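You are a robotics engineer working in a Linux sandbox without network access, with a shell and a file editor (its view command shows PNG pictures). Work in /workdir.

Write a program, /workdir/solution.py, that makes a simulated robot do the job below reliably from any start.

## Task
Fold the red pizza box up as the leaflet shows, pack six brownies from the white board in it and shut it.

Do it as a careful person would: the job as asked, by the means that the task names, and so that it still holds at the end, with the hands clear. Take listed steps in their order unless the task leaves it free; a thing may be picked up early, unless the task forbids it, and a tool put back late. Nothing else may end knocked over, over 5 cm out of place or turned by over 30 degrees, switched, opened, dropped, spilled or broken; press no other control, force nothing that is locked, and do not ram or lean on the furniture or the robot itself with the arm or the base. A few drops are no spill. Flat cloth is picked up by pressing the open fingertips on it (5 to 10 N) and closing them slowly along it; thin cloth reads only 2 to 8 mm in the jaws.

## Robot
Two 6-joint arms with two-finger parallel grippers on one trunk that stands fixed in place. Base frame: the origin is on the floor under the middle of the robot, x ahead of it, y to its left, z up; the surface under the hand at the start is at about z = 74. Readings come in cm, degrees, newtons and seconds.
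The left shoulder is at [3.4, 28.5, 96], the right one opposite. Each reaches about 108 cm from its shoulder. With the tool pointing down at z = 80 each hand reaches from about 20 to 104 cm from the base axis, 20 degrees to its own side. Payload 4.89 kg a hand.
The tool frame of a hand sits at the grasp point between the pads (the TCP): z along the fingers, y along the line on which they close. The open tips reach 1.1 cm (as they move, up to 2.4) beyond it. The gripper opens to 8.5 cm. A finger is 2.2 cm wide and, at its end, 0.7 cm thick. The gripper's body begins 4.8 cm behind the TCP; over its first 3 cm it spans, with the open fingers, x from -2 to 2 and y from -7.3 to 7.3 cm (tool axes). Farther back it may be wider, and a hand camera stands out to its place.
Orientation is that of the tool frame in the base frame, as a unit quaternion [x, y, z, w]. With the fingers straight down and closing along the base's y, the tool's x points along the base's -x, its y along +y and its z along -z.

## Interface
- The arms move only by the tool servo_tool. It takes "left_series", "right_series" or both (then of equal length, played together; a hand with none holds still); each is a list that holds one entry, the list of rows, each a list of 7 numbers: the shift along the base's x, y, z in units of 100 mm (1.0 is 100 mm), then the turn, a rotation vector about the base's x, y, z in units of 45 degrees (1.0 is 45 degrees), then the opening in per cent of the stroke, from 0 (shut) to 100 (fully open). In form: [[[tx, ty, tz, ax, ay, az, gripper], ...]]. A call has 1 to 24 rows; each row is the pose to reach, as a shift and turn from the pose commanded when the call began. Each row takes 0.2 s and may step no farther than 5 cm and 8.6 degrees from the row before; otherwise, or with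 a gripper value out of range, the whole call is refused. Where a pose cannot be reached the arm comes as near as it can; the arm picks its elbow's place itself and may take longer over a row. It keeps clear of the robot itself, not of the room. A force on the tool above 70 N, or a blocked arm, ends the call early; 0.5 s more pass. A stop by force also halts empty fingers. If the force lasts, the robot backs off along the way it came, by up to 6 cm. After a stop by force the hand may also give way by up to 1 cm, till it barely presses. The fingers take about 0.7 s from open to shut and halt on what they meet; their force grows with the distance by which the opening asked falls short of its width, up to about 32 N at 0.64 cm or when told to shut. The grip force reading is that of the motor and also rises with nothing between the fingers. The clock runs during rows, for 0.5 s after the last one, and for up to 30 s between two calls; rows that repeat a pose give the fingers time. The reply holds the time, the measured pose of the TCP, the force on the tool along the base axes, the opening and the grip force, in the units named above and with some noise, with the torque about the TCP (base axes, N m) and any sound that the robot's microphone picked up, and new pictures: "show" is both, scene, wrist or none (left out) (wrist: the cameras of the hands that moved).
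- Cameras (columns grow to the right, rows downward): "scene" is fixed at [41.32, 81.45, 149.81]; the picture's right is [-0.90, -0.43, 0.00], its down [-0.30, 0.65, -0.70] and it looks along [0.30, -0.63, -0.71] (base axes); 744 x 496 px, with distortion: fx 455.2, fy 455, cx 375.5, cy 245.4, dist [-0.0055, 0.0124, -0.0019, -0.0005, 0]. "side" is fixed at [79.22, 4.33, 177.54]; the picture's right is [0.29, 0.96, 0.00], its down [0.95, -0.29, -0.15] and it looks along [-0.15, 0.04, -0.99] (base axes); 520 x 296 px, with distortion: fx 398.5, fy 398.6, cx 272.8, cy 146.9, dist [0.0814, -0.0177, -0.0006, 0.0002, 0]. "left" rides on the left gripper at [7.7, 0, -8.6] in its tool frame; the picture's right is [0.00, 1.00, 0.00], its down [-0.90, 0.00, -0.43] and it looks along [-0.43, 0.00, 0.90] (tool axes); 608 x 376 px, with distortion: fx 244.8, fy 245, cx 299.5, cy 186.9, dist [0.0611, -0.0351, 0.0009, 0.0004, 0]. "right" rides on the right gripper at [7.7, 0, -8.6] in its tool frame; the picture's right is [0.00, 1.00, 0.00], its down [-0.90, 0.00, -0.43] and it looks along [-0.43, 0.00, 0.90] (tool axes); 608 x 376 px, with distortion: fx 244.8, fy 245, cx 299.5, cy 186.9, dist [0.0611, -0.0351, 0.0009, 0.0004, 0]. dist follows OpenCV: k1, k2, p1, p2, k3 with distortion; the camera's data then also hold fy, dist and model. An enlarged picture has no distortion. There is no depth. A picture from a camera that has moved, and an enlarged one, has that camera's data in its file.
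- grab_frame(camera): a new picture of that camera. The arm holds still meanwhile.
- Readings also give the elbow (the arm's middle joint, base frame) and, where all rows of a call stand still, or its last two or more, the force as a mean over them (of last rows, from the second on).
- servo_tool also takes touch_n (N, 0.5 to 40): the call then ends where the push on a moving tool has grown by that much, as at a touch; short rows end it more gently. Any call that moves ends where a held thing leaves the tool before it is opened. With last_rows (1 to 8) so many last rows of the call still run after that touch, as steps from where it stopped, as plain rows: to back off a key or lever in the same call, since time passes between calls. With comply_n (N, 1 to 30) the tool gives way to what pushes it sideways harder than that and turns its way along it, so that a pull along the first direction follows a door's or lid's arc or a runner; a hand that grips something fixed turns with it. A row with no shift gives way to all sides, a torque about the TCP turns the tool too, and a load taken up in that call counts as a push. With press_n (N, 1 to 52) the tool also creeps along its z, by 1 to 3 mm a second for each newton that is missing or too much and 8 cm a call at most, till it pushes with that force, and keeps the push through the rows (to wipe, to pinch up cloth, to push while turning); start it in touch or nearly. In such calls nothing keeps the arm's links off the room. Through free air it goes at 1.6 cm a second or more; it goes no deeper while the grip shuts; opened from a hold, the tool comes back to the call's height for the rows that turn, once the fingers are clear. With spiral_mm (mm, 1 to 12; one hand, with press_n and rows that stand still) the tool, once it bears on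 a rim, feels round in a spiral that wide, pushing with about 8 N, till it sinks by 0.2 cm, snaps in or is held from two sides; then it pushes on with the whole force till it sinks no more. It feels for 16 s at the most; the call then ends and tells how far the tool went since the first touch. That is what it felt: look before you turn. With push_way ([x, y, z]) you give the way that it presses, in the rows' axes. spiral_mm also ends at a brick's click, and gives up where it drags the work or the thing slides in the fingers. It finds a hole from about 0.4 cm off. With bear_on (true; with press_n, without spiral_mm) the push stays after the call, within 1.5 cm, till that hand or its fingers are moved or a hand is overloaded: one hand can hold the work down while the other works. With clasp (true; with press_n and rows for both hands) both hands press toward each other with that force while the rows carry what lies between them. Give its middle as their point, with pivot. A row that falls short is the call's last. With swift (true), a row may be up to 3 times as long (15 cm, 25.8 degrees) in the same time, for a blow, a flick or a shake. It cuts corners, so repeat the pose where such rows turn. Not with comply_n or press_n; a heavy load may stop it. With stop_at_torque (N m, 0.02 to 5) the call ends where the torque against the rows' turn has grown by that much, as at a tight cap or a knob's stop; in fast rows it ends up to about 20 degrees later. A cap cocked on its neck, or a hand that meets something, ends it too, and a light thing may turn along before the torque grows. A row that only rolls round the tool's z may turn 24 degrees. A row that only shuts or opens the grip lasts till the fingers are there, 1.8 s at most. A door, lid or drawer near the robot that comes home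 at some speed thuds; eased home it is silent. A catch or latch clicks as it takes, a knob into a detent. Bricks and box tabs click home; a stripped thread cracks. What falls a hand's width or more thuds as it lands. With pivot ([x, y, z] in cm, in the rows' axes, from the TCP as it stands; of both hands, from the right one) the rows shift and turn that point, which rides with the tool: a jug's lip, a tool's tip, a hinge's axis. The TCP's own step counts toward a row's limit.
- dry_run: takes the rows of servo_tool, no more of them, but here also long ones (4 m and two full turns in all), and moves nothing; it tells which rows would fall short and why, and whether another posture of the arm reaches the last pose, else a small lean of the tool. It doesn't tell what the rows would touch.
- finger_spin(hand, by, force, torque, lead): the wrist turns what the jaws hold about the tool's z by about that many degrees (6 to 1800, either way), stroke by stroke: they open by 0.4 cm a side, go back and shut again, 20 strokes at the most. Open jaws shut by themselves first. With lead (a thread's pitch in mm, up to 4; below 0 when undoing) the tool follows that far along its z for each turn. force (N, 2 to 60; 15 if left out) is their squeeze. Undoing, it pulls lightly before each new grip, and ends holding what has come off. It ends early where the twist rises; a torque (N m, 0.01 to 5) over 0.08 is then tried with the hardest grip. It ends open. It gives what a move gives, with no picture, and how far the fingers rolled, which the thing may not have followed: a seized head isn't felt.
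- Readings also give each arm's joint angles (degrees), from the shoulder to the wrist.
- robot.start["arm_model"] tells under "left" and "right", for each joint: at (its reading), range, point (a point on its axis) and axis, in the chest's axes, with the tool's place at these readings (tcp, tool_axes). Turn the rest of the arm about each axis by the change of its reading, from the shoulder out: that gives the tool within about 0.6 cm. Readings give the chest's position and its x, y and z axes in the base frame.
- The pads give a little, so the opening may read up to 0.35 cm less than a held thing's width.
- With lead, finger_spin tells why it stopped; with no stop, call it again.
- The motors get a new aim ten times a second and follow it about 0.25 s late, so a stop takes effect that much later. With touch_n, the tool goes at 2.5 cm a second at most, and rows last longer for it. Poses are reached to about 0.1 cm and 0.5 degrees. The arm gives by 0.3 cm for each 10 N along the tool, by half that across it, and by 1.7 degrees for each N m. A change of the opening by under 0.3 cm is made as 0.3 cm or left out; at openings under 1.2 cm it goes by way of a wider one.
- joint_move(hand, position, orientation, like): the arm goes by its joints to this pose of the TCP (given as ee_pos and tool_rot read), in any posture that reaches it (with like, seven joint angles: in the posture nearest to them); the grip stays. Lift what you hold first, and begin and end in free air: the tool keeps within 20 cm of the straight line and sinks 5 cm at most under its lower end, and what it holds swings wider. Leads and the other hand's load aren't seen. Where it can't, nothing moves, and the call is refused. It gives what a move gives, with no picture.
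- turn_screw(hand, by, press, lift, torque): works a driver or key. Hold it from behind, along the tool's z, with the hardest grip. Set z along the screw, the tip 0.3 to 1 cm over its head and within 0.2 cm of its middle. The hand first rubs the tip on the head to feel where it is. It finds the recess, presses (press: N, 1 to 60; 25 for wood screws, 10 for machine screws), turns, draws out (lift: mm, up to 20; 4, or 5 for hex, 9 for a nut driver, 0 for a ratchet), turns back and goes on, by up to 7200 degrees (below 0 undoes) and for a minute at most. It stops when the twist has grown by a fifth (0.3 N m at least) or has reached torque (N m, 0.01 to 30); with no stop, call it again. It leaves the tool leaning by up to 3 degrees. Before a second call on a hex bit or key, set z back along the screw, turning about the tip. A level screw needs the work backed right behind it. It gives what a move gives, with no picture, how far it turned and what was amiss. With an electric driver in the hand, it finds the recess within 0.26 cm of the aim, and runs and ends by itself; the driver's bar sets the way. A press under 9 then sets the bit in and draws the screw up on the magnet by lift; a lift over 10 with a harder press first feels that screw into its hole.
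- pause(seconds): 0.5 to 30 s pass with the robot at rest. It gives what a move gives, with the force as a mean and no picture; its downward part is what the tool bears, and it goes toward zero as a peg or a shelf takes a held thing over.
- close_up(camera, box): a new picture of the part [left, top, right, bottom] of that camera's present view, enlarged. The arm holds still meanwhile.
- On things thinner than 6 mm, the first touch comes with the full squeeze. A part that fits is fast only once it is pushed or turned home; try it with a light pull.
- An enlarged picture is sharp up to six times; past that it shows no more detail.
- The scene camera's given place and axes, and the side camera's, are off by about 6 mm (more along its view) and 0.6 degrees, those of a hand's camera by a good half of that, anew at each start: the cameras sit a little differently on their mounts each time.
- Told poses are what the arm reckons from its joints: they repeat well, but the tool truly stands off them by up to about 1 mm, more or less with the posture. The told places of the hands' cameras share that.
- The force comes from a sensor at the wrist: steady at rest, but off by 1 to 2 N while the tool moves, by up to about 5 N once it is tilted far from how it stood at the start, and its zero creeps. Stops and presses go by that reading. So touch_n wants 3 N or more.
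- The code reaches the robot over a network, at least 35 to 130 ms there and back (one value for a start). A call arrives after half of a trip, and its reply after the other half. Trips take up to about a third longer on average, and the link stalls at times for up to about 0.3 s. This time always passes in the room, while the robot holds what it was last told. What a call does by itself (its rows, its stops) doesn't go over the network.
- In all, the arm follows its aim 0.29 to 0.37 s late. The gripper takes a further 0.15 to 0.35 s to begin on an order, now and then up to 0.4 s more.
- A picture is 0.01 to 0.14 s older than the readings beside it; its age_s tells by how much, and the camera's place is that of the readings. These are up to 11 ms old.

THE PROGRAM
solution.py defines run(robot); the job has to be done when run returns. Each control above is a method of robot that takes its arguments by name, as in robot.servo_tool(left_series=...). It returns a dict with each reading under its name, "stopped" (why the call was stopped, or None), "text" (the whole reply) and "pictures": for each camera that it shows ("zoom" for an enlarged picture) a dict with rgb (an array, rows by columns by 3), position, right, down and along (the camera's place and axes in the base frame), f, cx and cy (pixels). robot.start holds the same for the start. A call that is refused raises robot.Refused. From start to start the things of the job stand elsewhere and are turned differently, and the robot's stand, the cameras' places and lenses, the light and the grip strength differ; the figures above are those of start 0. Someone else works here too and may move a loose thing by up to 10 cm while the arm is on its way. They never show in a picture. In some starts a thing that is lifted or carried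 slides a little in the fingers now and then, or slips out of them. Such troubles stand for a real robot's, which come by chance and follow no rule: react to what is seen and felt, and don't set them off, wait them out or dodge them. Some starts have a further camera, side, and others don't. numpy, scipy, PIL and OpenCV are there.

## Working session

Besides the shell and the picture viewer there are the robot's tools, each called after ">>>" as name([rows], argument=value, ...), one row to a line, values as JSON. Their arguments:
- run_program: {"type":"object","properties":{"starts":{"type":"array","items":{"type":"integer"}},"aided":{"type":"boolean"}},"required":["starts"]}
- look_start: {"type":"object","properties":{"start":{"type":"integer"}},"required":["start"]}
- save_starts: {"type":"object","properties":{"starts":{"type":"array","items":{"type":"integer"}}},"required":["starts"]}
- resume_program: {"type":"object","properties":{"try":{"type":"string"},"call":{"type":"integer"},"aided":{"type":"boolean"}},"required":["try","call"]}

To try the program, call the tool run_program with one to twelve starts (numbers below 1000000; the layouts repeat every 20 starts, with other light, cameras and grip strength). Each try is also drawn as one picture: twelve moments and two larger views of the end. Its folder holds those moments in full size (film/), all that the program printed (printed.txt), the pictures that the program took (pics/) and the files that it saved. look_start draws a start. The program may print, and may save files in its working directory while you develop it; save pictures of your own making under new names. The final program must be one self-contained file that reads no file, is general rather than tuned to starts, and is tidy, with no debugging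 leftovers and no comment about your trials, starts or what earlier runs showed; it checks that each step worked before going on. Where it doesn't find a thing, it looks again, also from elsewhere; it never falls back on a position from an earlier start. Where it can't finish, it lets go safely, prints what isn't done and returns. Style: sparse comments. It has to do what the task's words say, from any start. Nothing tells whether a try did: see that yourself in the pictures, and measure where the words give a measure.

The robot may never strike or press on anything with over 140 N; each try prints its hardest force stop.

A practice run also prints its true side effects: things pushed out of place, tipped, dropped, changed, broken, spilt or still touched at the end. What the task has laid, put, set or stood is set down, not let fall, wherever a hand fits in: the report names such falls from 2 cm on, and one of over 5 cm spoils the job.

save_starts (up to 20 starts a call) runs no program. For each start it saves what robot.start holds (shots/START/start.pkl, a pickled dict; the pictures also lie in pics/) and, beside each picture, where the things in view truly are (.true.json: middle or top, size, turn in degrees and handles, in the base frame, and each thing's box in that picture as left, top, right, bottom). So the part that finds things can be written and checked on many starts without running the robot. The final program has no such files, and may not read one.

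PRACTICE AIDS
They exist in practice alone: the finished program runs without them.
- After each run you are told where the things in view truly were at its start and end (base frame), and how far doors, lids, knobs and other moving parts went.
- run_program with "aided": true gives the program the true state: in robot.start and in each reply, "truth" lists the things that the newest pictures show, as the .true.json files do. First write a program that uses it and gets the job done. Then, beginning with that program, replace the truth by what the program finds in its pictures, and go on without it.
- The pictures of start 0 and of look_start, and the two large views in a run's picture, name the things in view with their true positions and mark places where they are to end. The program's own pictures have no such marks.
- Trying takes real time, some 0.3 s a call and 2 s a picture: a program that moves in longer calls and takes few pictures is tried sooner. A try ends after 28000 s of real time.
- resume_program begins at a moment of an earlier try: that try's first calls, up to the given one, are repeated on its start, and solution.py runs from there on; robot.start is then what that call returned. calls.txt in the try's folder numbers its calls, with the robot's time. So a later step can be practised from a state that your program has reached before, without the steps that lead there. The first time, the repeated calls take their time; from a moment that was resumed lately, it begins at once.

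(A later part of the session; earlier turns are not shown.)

```bash
cd /workdir && cat src/see.py
```

```text
TABLE = 74.0
SIDE_U, END_V, EAR_V, WALL = 9.65, 10.15, 9.82, 4.8
TOP_V, INNER_V, INNER = 14.95, 15.6, 4.75
LID_V, LID_LENGTH, WING_U, WING, FLAP = 14.95, 19.35, 9.25, 3.95, 4.0
BROWNIE, BROWNIE_TOP, BROWNIE_HEIGHT, NUT, BOARD = 4.5, 4.22, 2.5, 0.3, 1.0


def blank():
    """The flat box as convex panels: name, parent, a point of the crease, the way out from it, outline."""
    def across(half0, v0, half1, v1):
        return [(-half0, v0), (half0, v0), (half1, v1), (-half1, v1)]

    lid_end = LID_V + LID_LENGTH
    panels = [('floor', None, (0, 0), (1, 0), across(SIDE_U, -END_V, SIDE_U, END_V)),
              ('front', 'floor', (0, -END_V), (0, -1), across(9.8, -END_V, 9.8, -TOP_V)),
              ('top', 'front', (0, -TOP_V), (0, -1), across(9.35, -TOP_V, 9.35, -INNER_V)),
              ('inner', 'top', (0, -INNER_V), (0, -1), across(9.35, -INNER_V, 9.1, -INNER_V - INNER)),
              ('back', 'floor', (0, END_V), (0, 1), across(SIDE_U, END_V, SIDE_U, LID_V)),
              ('lid', 'back', (0, LID_V), (0, 1), across(WING_U, LID_V, WING_U, lid_end)),
              ('flap', 'lid', (0, lid_end), (0, 1), across(8.75, lid_end, 7.6, lid_end + FLAP))]
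    for side, s in (('near', -1), ('far', 1)):
        def mirrored(*points):
            return [(s * u, v) for u, v in points]

        rim = SIDE_U + WALL
        panels += [
            (f'{side} wall', 'floor', (s * SIDE_U, 0), (s, 0), mirrored((SIDE_U, -EAR_V), (rim, -EAR_V), (rim, EAR_V), (SIDE_U, EAR_V))),
            (f'{side} front ear', f'{side} wall', (0, -EAR_V), (0, -1), mirrored((9.95, -EAR_V), (14.3, -EAR_V), (14.3, -13.85), (13.3, -15.85), (9.95, -15.85))),
            (f'{side} back ear', f'{side} wall', (0, EAR_V), (0, 1), mirrored((9.95, EAR_V), (14.3, EAR_V), (14.3, 13.35), (13.3, 15.35), (9.95, 15.35))),
            (f'{side} wing', 'lid', (s * WING_U, 0), (s, 0), mirrored((WING_U, 15.5), (10.7, 16.2), (12, 17.7), (13.2, 20), (13.2, 32.1), (WING_U, 33.6))),
            (f'{side} tab', 'inner', (0, -20.35), (0, -1), mirrored((3.7, -20.35), (7, -20.35), (6.8, -20.65), (3.9, -20.65)))]
    return panels


class Panel:
    def __init__(self, name, parent, crease, out, outline, creases):
        self.name, self.parent, self.crease = name, parent, np.array([*crease, CARD / 2])
        self.axis = np.cross([*out, 0], Z)
        corners = np.array([(*c, 0) for c in outline], float)
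        planes, cut, points, tangents = [(0, 0, 1, CARD), (0, 0, -1, 0)], [False, False], [], []
        for a, b in zip(corners, np.roll(corners, -1, 0)):
            length = np.linalg.norm(b - a)
            normal = np.cross(b - a, Z) / length
            normal *= np.sign(normal @ (a - corners.mean(0)))
            planes.append((*normal, normal @ a))
            cut.append(not any(np.abs((np.array([a, b])[:, :2] - at) @ way).max() < 0.01 for at, way in creases))
            count = int(length / 0.9)
            for height in (0, CARD):
                points += [a + (b - a) * (k + 0.5) / count + height * Z for k in range(count)]
                tangents += [(b - a) / length] * count
        self.planes, self.cut = np.array(planes, float), np.array(cut)
        self.points, self.tangents = np.array(points), np.array(tangents)


PANELS = [Panel(*panel, [(np.array(p[2]), p[3]) for p in blank() if p[1] and panel[0] in p[:2]]) for panel in blank()]
CREASES = [panel.name for panel in PANELS[1:] if 'tab' not in panel.name]


def unfold(box, angles):
    """Each panel's rotation and offset from the flat blank to the room."""
    places = {}
    for panel in PANELS:
        if panel.parent is None:
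            places[panel.name] = np.column_stack([box.u, box.v, Z]), box.origin
            continue
        rotation, offset = places[panel.parent]
        fold = cv2.Rodrigues(panel.axis * np.radians(angles.get(panel.name, 0.0)))[0]
        places[panel.name] = rotation @ fold, offset + rotation @ (panel.crease - fold @ panel.crease)
    return places


def cast(places, eye, rays):
    """For each ray: how far away it meets the card, and whether that is a red face rather than a cut edge."""
    depth, red = np.full(len(rays), np.inf), np.zeros(len(rays), bool)
    for panel in PANELS:
        rotation, offset = places[panel.name]
        normals = panel.planes[:, :3] @ rotation.T
        slope = rays @ normals.T + 1e-9
        reach = (panel.planes[:, 3] + normals @ (offset - eye)) / slope
        entries = np.where(slope < 0, reach, -np.inf)
        entry = entries.max(1)
        hit = (entry > 0) & (entry < np.where(slope > 0, reach, np.inf).min(1)) & (entry < depth)
        depth[hit], red[hit] = entry[hit], ~panel.cut[entries[hit].argmax(1)]
    return depth, red


class View:
    """A hand camera's picture. `mount` is how the camera sits off its told place: shift (cm) and turn (degrees)."""

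    def __init__(self, hand, picture, mount):
        self.hand, self.picture = hand, picture
        self.rgb = cv2.GaussianBlur(picture['rgb'].astype(np.float32), (0, 0), 0.7)
        r, g, b = self.rgb.transpose(2, 0, 1)
        self.redness = r - 2 * g + b
        self.red = (self.redness > 14) & ((r + 8) * (b + 8) > 1.4 * (g + 8) ** 2)
        self.dark = (self.rgb.max(2) < 75) & ~self.red
        self.remount(mount)

    def remount(self, mount):
        axes = np.array([self.picture[key] for key in ('right', 'down', 'along')], float)
        self.eye = self.picture['position'] + mount[:3] @ axes
        self.axes = cv2.Rodrigues(np.radians(mount[3:]))[0] @ axes

    def project(self, points):
        picture, seen = self.picture, (points - self.eye) @ self.axes.T
        x, y = (seen[..., k] / np.maximum(seen[..., 2], 1e-3) for k in (0, 1))
        k1, k2, p1, p2, k3 = picture.get('dist', np.zeros(5))
        r2 = np.minimum(x * x + y * y, 2.4)
        gain = 1 + r2 * (k1 + r2 * (k2 + r2 * k3))
        x, y = x * gain + 2 * p1 * x * y + p2 * (r2 + 2 * x * x), y * gain + p1 * (r2 + 2 * y * y) + 2 * p2 * x * y
        return np.stack([picture['cx'] + picture['f'] * x, picture['cy'] + picture.get('fy', picture['f']) * y], -1)

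    def on_level(self, pixel, z):
        picture = self.picture
        lens = np.array([[picture['f'], 0, picture['cx']], [0, picture.get('fy', picture['f']), picture['cy']], [0, 0, 1]])
        plain = cv2.undistortPoints(np.array([[pixel]], float), lens, np.array(picture.get('dist', np.zeros(5)), float))
        ray = np.append(plain.ravel(), 1) @ self.axes
        return self.eye + ray * (z - self.eye[2]) / ray[2]

    def sample(self, image, pixels):
        """The image at these pixels (rows by columns by 2); not a number outside it."""
        pixels = np.clip(pixels, -9, 9999).astype(np.float32)
        return cv2.remap(image.astype(np.float32), pixels[..., 0], pixels[..., 1], cv2.INTER_LINEAR, borderValue=[np.nan] * 3)

    def outline(self, places, names):
        """The model's points where red should end: panel, flat point, pixel and the way out of the red."""
        chosen = [(k, panel) for k, panel in enumerate(PANELS) if panel.name in names]
        owner = np.concatenate([np.full(len(panel.points), k) for k, panel in chosen])
        flat = np.concatenate([panel.points for _, panel in chosen])
        points = placed(places, owner, flat)
        tangents = placed(places, owner, flat + np.concatenate([panel.tangents for _, panel in chosen])) - points
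        rays = points - self.eye
        step = np.cross(rays, tangents)
        step *= (np.linalg.norm(rays, axis=1) / np.linalg.norm(step, axis=1) / self.picture['f'])[:, None]
        (depth0, red0), (depth1, red1) = (cast(places, self.eye, rays + s * step) for s in (-0.4, 0.4))
        beyond0, beyond1 = (cast(places, self.eye, rays + s * step)[1] for s in (-1.8, 1.8))
        keep = (red0 != red1) & (red0 == beyond0) & (red1 == beyond1) & (np.abs(np.minimum(depth0, depth1) - 1) < 0.02)
        pixels = self.project(points)
        along = self.project(points + 0.05 * tangents) - pixels
        outward = along[:, ::-1] * [1, -1] / (np.linalg.norm(along, axis=1, keepdims=True) + 1e-9)
        outward *= (np.sign((outward * (self.project(points + step) - pixels)).sum(1)) * np.where(red0, 1, -1))[:, None]
        keep &= ((pixels > 4) & (pixels < np.array(self.red.shape[::-1]) - 5)).all(1)
        return owner[keep], flat[keep], pixels[keep], outward[keep]

    def red_ends(self, pixels, outward, span):
        """How far along each way the red really ends, within `span` pixels; not a number where it doesn't."""
        if not len(pixels):
            return np.zeros(0)
        ways = np.arange(-span - 2.5, span + 2.6, 0.5)
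        profile = self.sample(self.redness, pixels[:, None] + ways[:, None] * outward[:, None])
        inside, outside = profile[:, :-8], profile[:, 8:]
        drop = profile[:, 2:-6] - profile[:, 6:-2]
        ways, before, after, here = ways[5:-5], drop[:, :-2], drop[:, 2:], drop[:, 1:-1]
        ends = (here >= before) & (here > after) & (inside > 22)[:, 1:-1] & (outside < 0.65 * inside)[:, 1:-1]
        best = np.where(ends, np.abs(ways), np.inf).argmin(1)
        pick = np.arange(len(pixels)), best
        with np.errstate(all='ignore'):
            fine = 0.25 * (after[pick] - before[pick]) / (2 * here[pick] - before[pick] - after[pick])
        return np.where(ends.any(1), ways[best] + fine, np.nan)


def placed(places, owner, flat):
    rotations, offsets = (np.array([places[panel.name][k] for panel in PANELS]) for k in (0, 1))
    return np.einsum('nij,nj->ni', rotations[owner], flat) + offsets[owner]


def family(crease):
    """A crease's panel and all that hang on it."""
    return [crease] + [name for panel in PANELS if panel.parent == crease for name in family(panel.name)]


Match = namedtuple('Match', 'agreeing expected box angles mounts doubt')


def fit(views, box, angles, names=(), hands=(), ignored=(), spans=(14, 7, 3.5, 2)):
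    """Moves the box, the named creases and these hands' camera mounts till the outline lies on that of the red."""
    start = np.array([*box.origin[:2], box.yaw, *(angles[name] for name in names), *np.zeros(6 * len(hands))])
    spread = np.array([3, 3, 10, *[8] * len(names), *[0.4, 0.4, 0.4, 0.5, 0.5, 0.5] * len(hands)])
    panels = [panel.name for panel in PANELS if panel.name not in ignored]

    def state(x):
        moved = dict(zip(hands, x[3 + len(names):].reshape(-1, 6)))
        for view in views if moved else ():
            view.remount(moved[view.hand])
        return Frame(*x[:3], TABLE), {**angles, **dict(zip(names, x[3:]))}, moved

    def misses(x):
        places = unfold(*state(x)[:2])
        return np.concatenate([((view.project(placed(places, owner, flat)) - ends) * outward).sum(1)
                               for view, (owner, flat, ends, outward) in zip(views, matches)])

    x = start.copy()
    for span in spans:
        places, matches, expected = unfold(*state(x)[:2]), [], 0
        for view in views:
            owner, flat, pixels, outward = view.outline(places, panels)
            way = view.red_ends(pixels, outward, span)
            found = np.isfinite(way)
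            matches.append((owner[found], flat[found], (pixels + way[:, None] * outward)[found], outward[found]))
            expected += len(owner)
        miss = misses(x)
        slopes = np.column_stack([(misses(x + 0.01 * step) - miss) / 0.01 for step in np.eye(len(x))])
        change = np.zeros(len(x))
        for scale in np.geomspace(span, max(span / 6, 0.5), 6):
            weights = 0.3 / (scale ** 2 + (miss + slopes @ change) ** 2)
            firmness = slopes.T @ (slopes * weights[:, None]) + np.diag(spread ** -2.0)
            change = -np.linalg.solve(firmness, slopes.T @ (weights * miss) + (x - start) / spread ** 2)
        x = x + change
    doubt = np.sqrt(np.diag(np.linalg.inv(firmness))[:3]) @ [1, 1, 0.25]
    return Match((np.abs(misses(x)) < 1.3).sum(), expected, *state(x), doubt)


def table_grid(centre, half, pitch):
    ticks = np.arange(-half, half + pitch / 2, pitch)
    return np.stack([*np.meshgrid(centre[0] + ticks, centre[1] + ticks, indexing='ij'), np.full((len(ticks),) * 2, TABLE + CARD)], -1)


def silhouette(view, box, angles, grid):
    depth, _ = cast(unfold(box, angles), view.eye, grid.reshape(-1, 3) - view.eye)
    return np.isfinite(depth).reshape(grid.shape[:2]).astype(np.float32)


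def hidden(view, box, angles):
    """The points of the flat lid that something else hides."""
    grid = table_grid(box.at(0, 27), 20, 0.25)
    inside = cv2.erode(silhouette(view, box, angles, grid), np.ones((5, 5), np.uint8)) > 0
    other = np.nan_to_num(view.sample((view.redness < 14) & ~view.dark, view.project(grid)))
    other = cv2.morphologyEx(other, cv2.MORPH_OPEN, np.ones((4, 4), np.uint8)) > 0.9
    return grid[inside & other & ((grid - box.origin) @ box.v > LID_V + 3)]


def search(view, box, angles, reach, turns):
    """The place within `reach` of the expected one where the box's silhouette best covers the red."""
    pitch, half = 0.6, 48
    shape = silhouette(view, box, angles, table_grid(box.origin, half, pitch))
    shape = 2 * shape - cv2.dilate(shape, np.ones((9, 9), np.uint8))
    wide = table_grid(box.origin, half + reach, pitch)
    seen = np.nan_to_num(view.sample(np.where(view.red, 1, np.where(view.dark, 0, -1)), view.project(wide)))
    best = []
    for yaw in turns:
        turned = cv2.warpAffine(shape, cv2.getRotationMatrix2D(((len(shape) - 1) / 2,) * 2, float(yaw), 1), shape.shape)
        _, score, _, (column, row) = cv2.minMaxLoc(cv2.matchTemplate(seen, turned, cv2.TM_CCORR))
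        best.append((score, *(box.origin[:2] + np.array([row, column]) * pitch - reach), box.yaw + yaw))
    return Frame(*max(best)[1:], TABLE)


def scan(view, box, angles, crease):
    """The angle at which a crease's panels best match the picture."""
    def score(angle):
        _, _, pixels, outward = view.outline(unfold(box, {**angles, crease: angle}), family(crease))
        way = view.red_ends(pixels, outward, 3)
        return np.where(np.isfinite(way), np.exp(-way ** 2 / 4), -0.3).sum()

    return float(max(range(0, 121, 4), key=score))


def table_edge(views):
    """The x at which the grey floor gives way to the wooden top, or None."""
    xs, rise = np.arange(15, 70, 0.25), 0
    for view in views:
        ys = view.eye[1] + np.arange(-36, 36, 0.5)
        pixels = view.project(np.stack([*np.meshgrid(xs, ys, indexing='ij'), np.full((len(xs), len(ys)), TABLE)], -1))
        r, _, b = view.sample(np.where((view.red | view.dark)[..., None], np.nan, view.rgb), pixels).transpose(2, 0, 1)
        warmth = (r - b) / (r + b + 20)
        # from in front of the edge, the table's frame shows too
        rise = rise + np.nansum(np.clip((warmth[4:] - warmth[:-4]) / 0.08, -1, 1), 1) * (xs[2:-2] < view.eye[0] + 5)
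    rise = np.convolve(rise, [0.25, 0.5, 0.25], 'same')
    note('rise', rise.max(), np.sort(rise[abs(np.arange(len(rise)) - rise.argmax()) > 6])[-1])
    return xs[2 + rise.argmax()] if rise.max() > 120 else None


Brownie = namedtuple('Brownie', 'score foot yaw face')  # the face that is up: top, side or bottom


def nuts(view, centre, half, level):
    """Pixels of the nuts on those brownies that stand at about this level."""
    pitch = 0.15
    grid = table_grid(centre, half, pitch)
    grid[..., 2] = level + BROWNIE_HEIGHT + NUT
    pixels = view.project(grid)
    r, g, b = cv2.GaussianBlur(np.nan_to_num(view.sample(view.rgb, pixels), nan=255), (0, 0), 0.22 / pitch).transpose(2, 0, 1)
    shifts = np.rint(1.3 / pitch * np.array([(cosd(a), sind(a)) for a in range(0, 360, 30)])).astype(int)
    ring = np.array([np.roll([r, g, b], shift, (1, 2)) for shift in shifts])
    yellow, crust = (g - b - (ring[:, 1] - ring[:, 2]).max(0)) / (g + 10), np.median(ring, 0)
    found = (yellow > 0.06) & (r > g) & (g > 0.6 * r) & (crust[0] > crust[1]) & (crust[1] > 0.5 * crust[0])
    count, labels = cv2.connectedComponents(found.astype(np.uint8))
    return [np.average(pixels[labels == k], 0, yellow[labels == k]) for k in range(1, count)]


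def brownie_at(view, nut, level):
    """Fits the square top of a brownie round a nut."""
    pitch, top = 0.05, view.on_level(nut, level + BROWNIE_HEIGHT)
    yaws, ways = np.arange(-45, 45, 1.5), BROWNIE_TOP / 2 + pitch * np.arange(-22, 23)
    outs = np.array([turn(Z, yaw).apply([X, Y, -X, -Y]) for yaw in yaws])[:, :, None, None]
    points = top + outs * ways[:, None, None] + np.cross(Z, outs) * np.linspace(-1.5, 1.5, 11)[:, None]
    shade = view.sample(np.log(view.rgb + 25), view.project(points).reshape(len(yaws) * 4, -1, 2)).reshape(points.shape)
    gap = max(2, round(1.2 * (view.eye[2] - top[2]) / view.picture['f'] / pitch))
    unlike = np.linalg.norm(shade - np.nanmedian(shade[:, :, :10], (0, 1, 2, 3)), axis=-1)
    unlike = unlike ** 2 / (unlike ** 2 + 0.4 ** 2)
    step = np.nan_to_num(unlike[:, :, 2 * gap:] - unlike[:, :, :-2 * gap]).mean(-1)
    pairs = step[:, :2] + step[:, 2:, ::-1]
    k = pairs.max(-1).sum(-1).argmax()
    middle = top + (ways[gap + pairs[k].argmax(-1)] - BROWNIE_TOP / 2) @ outs[k, :2, 0, 0]
    return Brownie(pairs[k].max(-1).sum() / 4, middle - BROWNIE_HEIGHT * Z, yaws[k], 'top')


def brownies(view, centre, half, levels=(TABLE + CARD, TABLE + BOARD)):
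    """The brownies seen nut up within `half` of a point, the clearest first."""
    found, seen = [], [brownie_at(view, nut, level) for level in levels for nut in nuts(view, centre, half, level)]
    for brownie in sorted(seen, key=lambda b: -b.score):
        if brownie.score > 0.3 and all(distance(brownie.foot, other.foot) > 3 for other in found):
            found.append(brownie)
    return found


def overturned(view, centre, half, known):
    """The brownies that show no nut: dark brown oblongs other than the known ones."""
    r, g, b = (view.rgb / np.percentile(view.rgb, 95, (0, 1))).transpose(2, 0, 1)
    brown = ((g > 0.52 * r) & (g < 0.85 * r) & (b > 0.76 * g) & (g < 0.5)).astype(np.uint8)
    for brownie in known:
        corners = turn(Z, brownie.yaw).apply(list(itertools.product((-2.45, 2.45), (-2.45, 2.45), (-0.5, 2.7))))
        cv2.fillConvexPoly(brown, cv2.convexHull(view.project(brownie.foot + corners).round().astype(np.int32)), 0)
    pitch, found = 0.1, []
    grid = table_grid(centre, half, pitch)
    brown = (view.sample(brown, view.project(grid + 2.7 * Z)) > 0.5).astype(np.uint8)
    brown = cv2.morphologyEx(brown, cv2.MORPH_OPEN, np.ones((5, 5), np.uint8))
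    for outline in cv2.findContours(brown.T.copy(), cv2.RETR_EXTERNAL, cv2.CHAIN_APPROX_NONE)[0]:
        middle, sizes, yaw = cv2.minAreaRect(outline)
        short, long = pitch * np.sort(sizes)
        fill = cv2.contourArea(outline) * pitch ** 2 / max(short * long, 1)
        if short > 2 and 3.8 < long < 7 and fill > 0.75:
            foot = grid[0, 0] + pitch * np.append(middle, 0)
            found.append(Brownie(fill, foot, yaw + 90 * (sizes[0] > sizes[1]), 'side' if short < 3.7 else 'bottom'))
    return found
```

```bash
cd /workdir && sed -n 1,450p src/fold.py
```

```text
SHOULDER = {'left': np.array([6, 42, 96]), 'right': np.array([6, -42, 96])}
SIDES = {-1: 'near', 1: 'far'}
LEAN = 15
FINGER = np.array([(0, 0), (0, 0.65), (0.42, 0.65), (0.67, 1.1), (0.67, 3.7)])  # its back: out and up from the tip
LATCHED = {'front': 89.5, 'top': 92.5, 'inner': 87.0, 'near wall': 89.5, 'far wall': 89.5,
           'near front ear': 90.0, 'far front ear': 90.0}
SHUT = {'back': 90.0, 'lid': 91.0, 'near wing': 88.0, 'far wing': 88.0}
SLOTS = [(u, v, CARD) for v in (4.3, -2.6) for u in (5.4, -5.4, 0.0)]
GATE = 0.0, -14.5  # where a brownie waits before it crosses the front wall
SQUEEZES, WIDE, GRIP_HEIGHT = (4.15, 4.05), 6.2, 0.5

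Spot = namedtuple('Spot', 'hand u v height yaw')  # where a hand looks from, in the box's frame
OVER_BACK, OVER_FRONT = Spot('left', 0, 16, 22, -90), Spot('right', 0, -14, 18, 0)
OVER_LID, OVER_FLAP = Spot('left', 0, 31, 22, -90), Spot('left', 0, 32, 20, 0)
OVER_FLOOR, OVER_TOP = Spot('right', -2, -8, 18, 0), Spot('left', -2, 8, 24, 0)


def finger_on_flap(angle, length, radius, lean):
    """Where the tip's leading edge is (outward and up from the crease) when the finger backs a flap."""
    along, normal = np.array([cosd(angle), sind(angle)]), np.array([sind(angle), -cosd(angle)])
    shape = np.concatenate([np.linspace(a, b, 12) for a, b in zip(FINGER, FINGER[1:])])
    shape = shape[:, :1] * [-cosd(lean), sind(lean)] + shape[:, 1:] * [sind(lean), cosd(lean)]
    if angle > 150 + lean:
        shape = shape[:1]
    near = shape[radius + shape @ along <= length]
    tip = radius * along + (CARD / 2 - (near @ normal).min()) * normal
    return tip + max(0, 0.15 - tip[1]) * np.array([sind(lean) / cosd(lean), 1])


def most_lean(tip, toward, lean):
    """The lean, up to the wished one, at which the left wrist still keeps clear of its own arm."""
    while lean > -8 and np.hypot(*(tip + 29.5 * sind(lean) * toward - SHOULDER['left'])[:2]) < 27.4:
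        lean -= 1
    return lean


class Job:
    def __init__(self, robot):
        self.robot, self.arms = robot, Arms(robot)
        self.mounts = {hand: np.zeros(6) for hand in HANDS}
        self.box, self.angles, self.fixed = None, dict.fromkeys(CREASES, 0.0), {}
        self.edge = self.board = self.board_reach = self.holder = None
        self.overviews = []

    # Looking

    def view(self, hand):
        return View(hand, self.robot.grab_frame(camera=hand)['pictures'][hand], self.mounts[hand])

    def locate(self, view, *creases, share=0.55):
        """Updates the box's place and folds from a picture, these creases afresh; tells whether it could."""
        unknown = [name for crease in creases for name in family(crease)]
        springy = [name for name in CREASES if (self.angles[name] or name in creases) and name not in self.fixed]
        matches = []
        for box in (self.box, search(view, self.box, self.angles, 13, range(-36, 37, 4))):
            if matches and box.apart(matches[0].box) < 1.5:
                break
            angles = self.angles
            if creases:
                rough = fit([view], box, angles, [name for name in springy if name not in unknown], ignored=unknown)
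                box, angles = rough.box, dict(rough.angles)
                for crease in creases:
                    angles[crease] = scan(view, box, angles, crease)
            matches.append(fit([view], box, angles, springy, spans=(5, 3, 2) if creases else (14, 7, 3.5, 2)))
        best = max(matches, key=lambda match: match.agreeing)
        self.compare(view, best, creases)
        if best.agreeing < max(40, share * best.expected) or best.doubt > 0.5:
            return False
        self.box = best.box
        self.angles = {name: angle if angle > 3 else 0.0 for name, angle in best.angles.items()}
        return True

    def stance(self, spot):
        closing = turn(Z, self.box.yaw + spot.yaw).apply(Y)
        return pose(self.box.at(spot.u, spot.v, spot.height), upright(closing), STROKE)

    def look(self, spot, *creases):
        """Finds the box from this spot, or else from others near it."""
        away = 1 if spot.hand == 'left' else -1
        for du, dv, up in ((0, 0, 0), (-3, 4, 5), (3, 1, 9), (-6, 7, 12)):
            self.approach(spot.hand, self.stance(spot._replace(u=spot.u + du, v=spot.v + away * dv, height=spot.height + up)))
            view = self.view(spot.hand)
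            if self.locate(view, *creases):
                return view
        raise Failed('the box is not to be seen')

    def note_board(self, found):
        """Keeps the middle of the board and how far it reaches toward the box, going by its brownies."""
        found = [brownie for brownie in found if self.box.local(brownie.foot)[1] < -END_V]
        if len(found) >= 5:
            self.board = np.mean([brownie.foot for brownie in found], 0)
            self.board_reach = max(b.foot[1] + 4.5 * (abs(cosd(b.yaw)) + abs(sind(b.yaw))) for b in found)

    def survey(self):
        """Finds the blank and the board from high up."""
        arms, level = self.arms, TABLE + 34
        arms.together({hand: (np.append(p[:2], max(level, p[2])), q, opening) for hand, (p, q, opening) in arms.aim.items()})
        for dx, dy in ((0, 0), (10, -6), (-6, 8), (14, 8), (4, -14)):
            arms.together({hand: (np.array([44 + dx, y + dy, level]), upright(Y), STROKE) for hand, y in zip(HANDS, (28, -18))})
            left, right = map(self.view, HANDS)
            self.box = search(left, Frame(left.eye[0] + 20, left.eye[1], 0, TABLE), self.angles, 27, range(-60, 61, 4))
            if self.locate(left):
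                self.note_board(brownies(right, right.eye + 20 * X, 32, [TABLE + BOARD]))
                note('survey', self.board, self.board_reach)
                if self.board is not None:
                    self.overviews = [left, right]
                    return
        raise Failed('the flat box or the brownies are not to be seen')

    def calibrate(self):
        """Learns how the cameras sit on their mounts, and where the table ends, from three pairs of pictures."""
        pairs = [(Spot('left', -2, 14, 31, 0), Spot('right', -2, -26, 30, 0)),
                 (Spot('left', -2, 18, 25, -30), Spot('right', -2, -17, 23, 15)),
                 (Spot('left', -2, 22, 24, -80), Spot('right', -2, -14, 22, 80))]
        views = []
        for spots in pairs * 3:
            self.arms.together({spot.hand: self.stance(spot._replace(yaw=spot.yaw - self.box.yaw)) for spot in spots})
            before, pair = self.box, [self.view(hand) for hand in HANDS]
            if not self.locate(pair[0]):
                continue
            views = pair + (views if self.box.apart(before) < 1.6 else [])
            if len(views) >= 6:
                match = fit(views, self.box, self.angles, hands=HANDS, spans=(10, 5, 3, 2, 2))
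                self.compare(pair[0], match, ())
                self.edge = table_edge(views + self.overviews)
                note('edge', self.edge)
                if match.agreeing > 0.72 * match.expected and self.edge:
                    self.box, self.mounts = match.box, match.mounts
                    return
                views = pair
        raise Failed('the two cameras do not agree about the box and the table')

    # Holding and shifting the box

    def approach(self, hand, target, height=7):
        """Goes to a pose with the fingertips at least this high above the table on the way."""
        (p, q, opening), level = self.arms.aim[hand], TABLE + height + 2.4
        poses = [(np.append(p[:2], level), q, opening)] if p[2] < level - 0.5 else []
        if target[0][2] < level:
            poses.append((np.append(target[0][:2], level), *target[1:]))
        if poses or np.linalg.norm(target[0] - p) > 0.8 or (target[1] * q.inv()).magnitude() > 0.05 or opening != target[2]:
            self.arms.move(hand, *poses, target)

    def close_in(self, go, spot):
        """Brings a hand near the loose box, and again if the box was moved meanwhile."""
        for _ in range(4):
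            before = self.box
            go()
            self.look(spot)
            if self.box.apart(before) < 1.2:
                return
        raise Failed('the box does not stay in its place')

    def bear(self):
        """Lowers the holding hand onto the card and leaves it pressing there."""
        arms, (hand, newtons) = self.arms, self.holder
        if not arms.move(hand, arms.shifted(hand, -1.8 * Z), step=0.45, touch_n=5):
            raise Failed('no card under the holding hand')
        # pressing down, the arm stretches away from its shoulder; drawing it in a little undoes that
        stretch = (arms.aim[hand][0] - SHOULDER[hand]) * [1, 1, 0]
        stretch *= 0.012 * newtons / np.linalg.norm(stretch)
        rows = [arms.shifted(hand, -stretch * share) for share in (0.3, 0.6, 1, 1, 1, 1)]
        arms.play({hand: rows}, press_n=newtons, bear_on=True, push_way=[0, 0, -1])
        self.log('bear', hand)

    def hold(self, hand, v, newtons, lean, spot):
        """Pins the card to the table at a point of its middle line, while the other hand watches."""
        def above(height):
            away = self.box.v * (1 if hand == 'left' else -1)
            return pose(self.box.at(0, v, height + 0.9 * sind(lean)), upright(np.cross(away, Z), away, lean), 3.0)

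        self.close_in(lambda: self.approach(hand, above(6.5)), spot)
        self.arms.move(hand, above(6.5), above(1.2))
        self.holder = hand, newtons
        self.bear()
        self.look(spot)

    def lift_off(self, hand, height=7):
        """Lets go of any card and rises."""
        arms = self.arms
        if self.holder and self.holder[0] == hand:
            self.holder = None
        if arms.aim[hand][2] < 0.1 < arms.opening(hand):
            arms.grip(hand, 3.5)
        if arms.tip(hand)[2] < TABLE + height:
            arms.move(hand, arms.shifted(hand, (TABLE + height - arms.tip(hand)[2]) * Z), step=3)

    def drag(self, hand, goal):
        """Slides the box, which this hand holds by a wall, to another place."""
        arms, box = self.arms, self.box
        (p, q), swing = arms.measured(hand), turn(Z, goal.yaw - box.yaw)
        arms.move(hand, (p, q, 0.0), (goal.origin + swing.apply(p - box.origin), swing * q, 0.0), step=1.5)
        self.box = goal
        self.lift_off(hand)

    def shift_box(self, hand, goal, spot):
        """Takes the near wall in the left hand, or the front wall in the right, till the box stands at the goal."""
        for _ in range(3):
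            box = self.box
            if box.apart(goal) < 1.8:
                return
            if hand == 'left':
                lean = min(most_lean(place.at(-SIDE_U - 0.5, 4), -place.u, 10) for place in (box, goal))
                grip, q = box.at(-SIDE_U - 2.4 * sind(lean), 4, 2.4), upright(box.u, -box.u, lean)
            else:
                grip, q = box.at(0, -END_V + 0.3, 2.4), upright(box.v)
            self.approach(hand, pose(grip, q, 4.5))
            self.arms.move(hand, *[pose(grip, q, opening) for opening in (3, 1.5, 0, 0)])
            self.arms.grip(hand, 0)
            self.log('wall held', hand)
            if self.holder:
                self.lift_off(self.holder[0], 8)
            self.drag(hand, goal)
            self.look(spot)
        if self.box.apart(goal) > 4:
            raise Failed('the box cannot be slid to a free place')

    # Folding

    def fold(self, crease, enough, spot, work):
        """Works on a crease till the camera sees it folded far enough."""
        for attempt in range(6):
            try:
                if self.holder and self.arms.force(self.holder[0])[2] < 0.6 * self.holder[1]:
                    self.arms.move(self.holder[0], self.arms.shifted(self.holder[0], Z))
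                    self.bear()
                work(attempt)
            except Failed as trouble:
                print(f'{crease}: {trouble}')
                self.lift_off(spot.hand)
            self.look(spot, crease)
            if self.angles[crease] >= enough:
                return
        raise Failed(f'the crease "{crease}" would not fold')

    def lift_edge(self, hand, hinge, out, closing, length, push, lean):
        """Pushes on a flat flap's cut edge and carries it up by friction. Returns where the hinge is felt to be."""
        arms, side, angle, overhang = self.arms, -PAD * np.sign(closing @ out), 32, min(-3, lean)

        def finger(outward, up):
            return pose(hinge + outward * out + up * Z, upright(closing, out, overhang), side=side)

        self.approach(hand, finger(-1.6, 0.8))
        if not arms.move(hand, finger(-1.6, -0.5), step=0.25, touch_n=3):
            raise Failed('no card under the finger')
        # only a finger that rubs on the table catches the thin edge
        low, beside = arms.tip(hand, side)[2] - hinge[2] - CARD - 0.1, length + 0.9
        self.log('card', hand)
        arms.move(hand, finger(-1.6, 2.2), finger(beside, 2.2), finger(beside, 0.8), finger(beside, low + 0.3), finger(beside, low))
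        if arms.move(hand, finger(length - 0.2, low), step=0.28, touch_n=30):
            raise Failed('the finger jammed')
        self.log('table', hand)
        press = dict(press_n=push, push_way=[float(c) for c in -out])
        for _ in range(3):
            arms.play({hand: [arms.aim[hand]] * 4}, **press)
            self.log('edge', hand)
            if arms.force(hand) @ out > 0.8 * push or (arms.tip(hand, side) - hinge) @ out < length - 1.2:
                break
        if arms.force(hand) @ out < 0.6 * push:
            raise Failed('no edge to push on')
        start = arms.tip(hand, side) + arms.aim[hand][0] - arms.measured(hand)[0]
        rows = [pose(start + length * sind(a) * Z - out * length * (1 - cosd(a)),
                     upright(closing, out, np.interp(a, [0, 10, angle], [overhang, min(0, lean), lean])), side=side)
                for a in (1, 2.5, 4.5, 7, 10, 13, 16, 20, 24, 28, angle)]
        arms.play({hand: rows}, **press)
        self.log('risen', hand)
        tip = arms.tip(hand, side)
        height = min(tip[2] - hinge[2] + CARD / 2 * cosd(angle), length)
        felt = (tip - hinge) @ out - np.sqrt(length ** 2 - height ** 2)
        note('felt', felt, lean)
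        if abs(felt) > 2.0 or arms.force(hand) @ out < 0.3 * push:
            raise Failed('the edge slipped off the finger')
        return hinge + felt * out

    def crease(self, hand, hinge, out, closing, length, push, lean):
        """Carries a flat flap upright by its edge and lets it spring half way back. Returns the felt hinge."""
        hinge = self.lift_edge(hand, hinge, out, closing, length, push, lean)

        def on_edge(a, extra):
            r = length + extra
            point = hinge + (r * cosd(a) + CARD / 2 * sind(a) - 0.4) * out + (r * sind(a) - CARD / 2 * cosd(a)) * Z
            return pose(point, upright(closing, out, lean), side=-PAD * np.sign(closing @ out))

        self.arms.move(hand, *[on_edge(a, -0.25) for a in (42, 52, 62, 72, 82, 82)], on_edge(68, 0.6), on_edge(45, 1.3), on_edge(35, 2.0))
        return hinge

    def fold_flap(self, crease, hinge, out, closing, length, push, peak, seconds):
        """Bends a flap well past its mark with the back of a left finger, since it springs back."""
        arms, side = self.arms, -PAD * np.sign(closing @ out)
        lean = most_lean(hinge + (length + 0.9 + PAD) * out, out, LEAN)

        def finger(outward, up, lean):
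            return pose(hinge + outward * out + up * Z, upright(closing, out, lean), side=side)

        if self.angles[crease] < 22:
            hinge = self.crease('left', hinge, out, closing, length, push, lean)
        else:
            self.approach('left', finger(length + 0.9, 7, lean))
        angles = np.linspace(44, peak, int(peak / 10))
        leans = np.interp(angles, [50, 100, 135, 170], [lean, min(LEAN, lean + 8), min(LEAN, lean + 8), 2])
        arms.move('left', finger(length + 0.9, 0.65, lean), step=2)
        arms.move('left', *[finger(*finger_on_flap(a, length, length - 1.2, lean), lean) for a, lean in zip(angles, leans)], step=1.0)
        self.log('peak', 'left')
        arms.wait(seconds)
        arms.move('left', arms.shifted('left', (6.5 - arms.tip('left')[2] + hinge[2]) * Z), step=1.0)

    def fold_wall(self, sign):
        def work(_):
            box = self.box
            self.fold_flap(name, box.at(sign * SIDE_U, 1.0, CARD / 2), sign * box.u, box.u, WALL, 18, 133, 5)

        name = f'{SIDES[sign]} wall'
        self.fold(name, 66, OVER_BACK._replace(u=6 * sign), work)

    def bare_lid(self):
        """Combs off the lid whatever hangs over it, so that it is not dragged along."""
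        for _ in range(3):
            view = self.look(OVER_LID._replace(u=5))
            box, points = self.box, hidden(view, self.box, self.angles)
            note('hidden', len(points))
            if len(points) < 8:
                return
            middle = points.mean(0)
            way, across = max((box.u, box.v), (-box.u, box.v), (box.v, box.u), key=lambda ways: (middle - box.at(0, 26)) @ ways[0])
            reach = (points - middle) @ way
            for offset in (-3.75, -1.25, 1.25, 3.75):
                start, *stroke = [pose(middle + offset * across + along * way + up * Z, upright(across))
                                  for along, up in ((reach.min() - 3.3, 0.18), (reach.max() + 3, 0.18), (reach.min() - 2, 1.2))]
                self.approach('left', start, 2)
                self.arms.move('left', *stroke, step=0.8)
                self.log('combed', 'left')

    def work_place(self, gap):
        """Square to the table and near its edge, but not too near the robot, there is room for a hand on every side."""
        return Frame(max(self.edge + 13, 46.5), self.board_reach + gap, 0, TABLE)

    def fold_walls(self):
        self.hold('right', -3.5, 42, 30, OVER_BACK)
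        self.bare_lid()
        self.fold_wall(-1)
        self.shift_box('left', self.work_place(25.2), OVER_BACK)
        if not self.holder:
            self.hold('right', -3.5, 42, 30, OVER_BACK)
        self.fold_wall(1)

    def fold_ear(self, su, sv, spot, peak, seconds, enough):
        """Sweeps the shut fingertips round the crease of the ear at this corner."""
        def work(attempt):
            box, path = self.box, []
            lean = most_lean(box.at(su * 13.8, sv * 12.5), -box.u, 0)
            q = turn(box.v, -lean) * self.stance(spot)[1]
            for a in (-28, *np.linspace(0, peak + 4 * attempt, 11)):
                u = SIDE_U + np.interp(a, [0, 60], [1.0, 0.4]) - 3.8 * sind(a) + 1.45 * cosd(a)
                v = EAR_V + 3.8 * cosd(a) + 1.45 * sind(a)
                path.append(pose(box.at(su * u, sv * v, 2.4), q))
            self.approach(spot.hand, path[0])
            self.arms.move(spot.hand, *path[1:], *path[-1:] * (5 * seconds))
            self.log('ear', spot.hand)
            self.arms.move(spot.hand, path[-3], (path[-3][0] + 4.6 * Z, *path[-3][1:]))

        self.fold(f"{SIDES[su]} {'back' if sv > 0 else 'front'} ear", enough, spot, work)

    def fold_ears(self):
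        for su in (1, -1):
            self.fold_ear(su, 1, OVER_BACK, 168, 3, 87)
        self.lift_off('right')
        self.approach('right', self.stance(OVER_FRONT))
        self.hold('left', 6.5, 36, 20, OVER_FRONT)
        for su in (1, -1):
            self.fold_ear(su, -1, OVER_FRONT, 140, 2, 64)

    def curl_inner_wall(self, _):
        box, length = self.box, 5.1
        self.crease('right', box.at(0, -TOP_V - 0.3, CARD / 2), -box.v, box.v, length, 18, LEAN)
        self.angles['top'] = 6.0

    def lift_front_wall(self, _):
        """Pinches the curled inner wall and swings the front wall up by it."""
        arms, box, out = self.arms, self.box, -self.box.v
        hinge = box.at(0, -END_V, CARD / 2)

        def outer_finger(outward, up, opening):
            return pose(hinge + outward * out + up * Z, upright(box.v, out, LEAN), opening, -opening / 2)

        def pinching(wall, opening=0.0):
            inner = 75 + 0.28 * wall
            x, z = np.array([WALL, 0.65, 2.2]) @ [(cosd(a), sind(a)) for a in (wall, (wall + inner) / 2, inner)]
            return pose(hinge + x * out + (z - 0.3 * sind(wall)) * Z, upright(box.v, out, 90 - inner), opening)

        self.approach('right', outer_finger(10.8, 1.2, 6.0), 9)
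        arms.move('right', outer_finger(8.5, 1.4, 6.0), outer_finger(7.2, 1.8, 4.5), outer_finger(6.5, 2.2, 2.5), pinching(0, 1.0), pinching(0))
        arms.grip('right', 0)
        self.log('pinched', 'right')
        arms.move('right', *map(pinching, np.linspace(0, 92, 13)))
        self.log('front up', 'right')
        p, q, opening = pinching(92, 3.0)
        arms.move('right', *[(p, q, opening)] * 3, (p + 4 * Z, q, opening))

    def raise_front(self):
        self.fold('inner', 18, OVER_FRONT, self.curl_inner_wall)
        self.fold('front', 32, OVER_FRONT, self.lift_front_wall)

    def roll_inner_wall(self):
        """Rolls the inner wall over the ears, from hand to hand, and presses its tabs into the floor."""
        arms, box, out = self.arms, self.box, -self.box.v
        hinge = box.at(0, -END_V, CARD / 2)
        q = {'right': upright(-box.u, out, 30), 'left': upright(box.u, out, -30)}

        def finger(hand, u, outward, up):
            return pose(hinge + u * box.u + outward * out + up * Z, q[hand])

        def rolling(hand, a, radius, gap=0.0, eased=0.85):
            normal, width = np.array([cosd(a), sind(a)]), np.array([cosd(30), sind(30) * (1 if hand == 'left' else -1)])
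            knee = np.array([eased - 0.65 * sind(a / 2), np.sqrt(WALL ** 2 - eased ** 2) + 0.65 * cosd(a / 2)])
            point = knee + radius * np.array([-sind(a), cosd(a)]) + (CARD / 2 + gap + 1.1 * abs(width @ normal)) * normal
            return finger(hand, 5 if hand == 'left' else -3.5, *point)

        def astride(opening, outward, up=2.4):
            return pose(hinge - 5 * box.u + outward * out + up * Z, upright(box.v, -box.u, 12), opening, -opening / 2)

        def rolled(angles):
            return [rolling('left', a, np.interp(a, [90, 150], [4.0, 2.9])) for a in angles]

        slopes = np.cumsum([self.angles[name] for name in ('front', 'top', 'inner')])
        reach, height = np.array([WALL, 0.65, INNER]) @ np.column_stack([cosd(slopes), sind(slopes)])
        if slopes[2] < 115:
            sweep = np.linspace((reach + 1.4, min(7.2, height - 1.3)), (-1, 7.2), 7)
            path = [finger('right', -3.5, *point) for point in (sweep[0] + [1.6, 0], *sweep)]
            path += [rolling('right', a, 3.5, eased=eased) for a, eased in ((50, 0), (60, 0.3), (70, 1.0), (80, 1.5))]
            handover = 90
        else:  # curled over already, so it has to be rolled farther to hold the front wall up
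            sweep = np.linspace((slopes[2] - 90, WALL * cosd(slopes[0]) + 0.6), (115, 1.2), 10)
            path = [rolling('right', a, 3.5, gap, eased) for gap, (a, eased) in zip([2] + [0] * 10, (sweep[0], *sweep))]
            handover = 125
        self.approach('right', path[0], 10.5)
        arms.move('right', *path[1:])
        self.log('roll', 'right')
        self.lift_off('left', 4)
        self.approach('left', rolling('left', 90, 4.0, 2.5), 7.5)
        arms.move('left', *rolled(range(90, handover + 1, 7)))
        self.log('taken', 'left')
        self.snap('taken', hinge)
        arms.move('right', arms.shifted('right', (hinge[2] + 8.3 - arms.tip('right')[2]) * Z), finger('right', -6, -1, 9),
                  astride(8, 2.0, 8.5), astride(8, 1.8), astride(8, 0.8))
        arms.move('left', *rolled(np.linspace(handover + 10, 150, 7)))
        self.log('roll', 'left')
        self.snap('roll', hinge)
        # sinking while it closes, the inner finger rolls the wall on instead of jamming it
        closing = [astride(opening, 0.3, np.interp(opening, [1, 2.5, 3.6, 4.7, 5.2, 8], [2, 2.2, 2.8, 3.5, 3.5, 2.4]))
```

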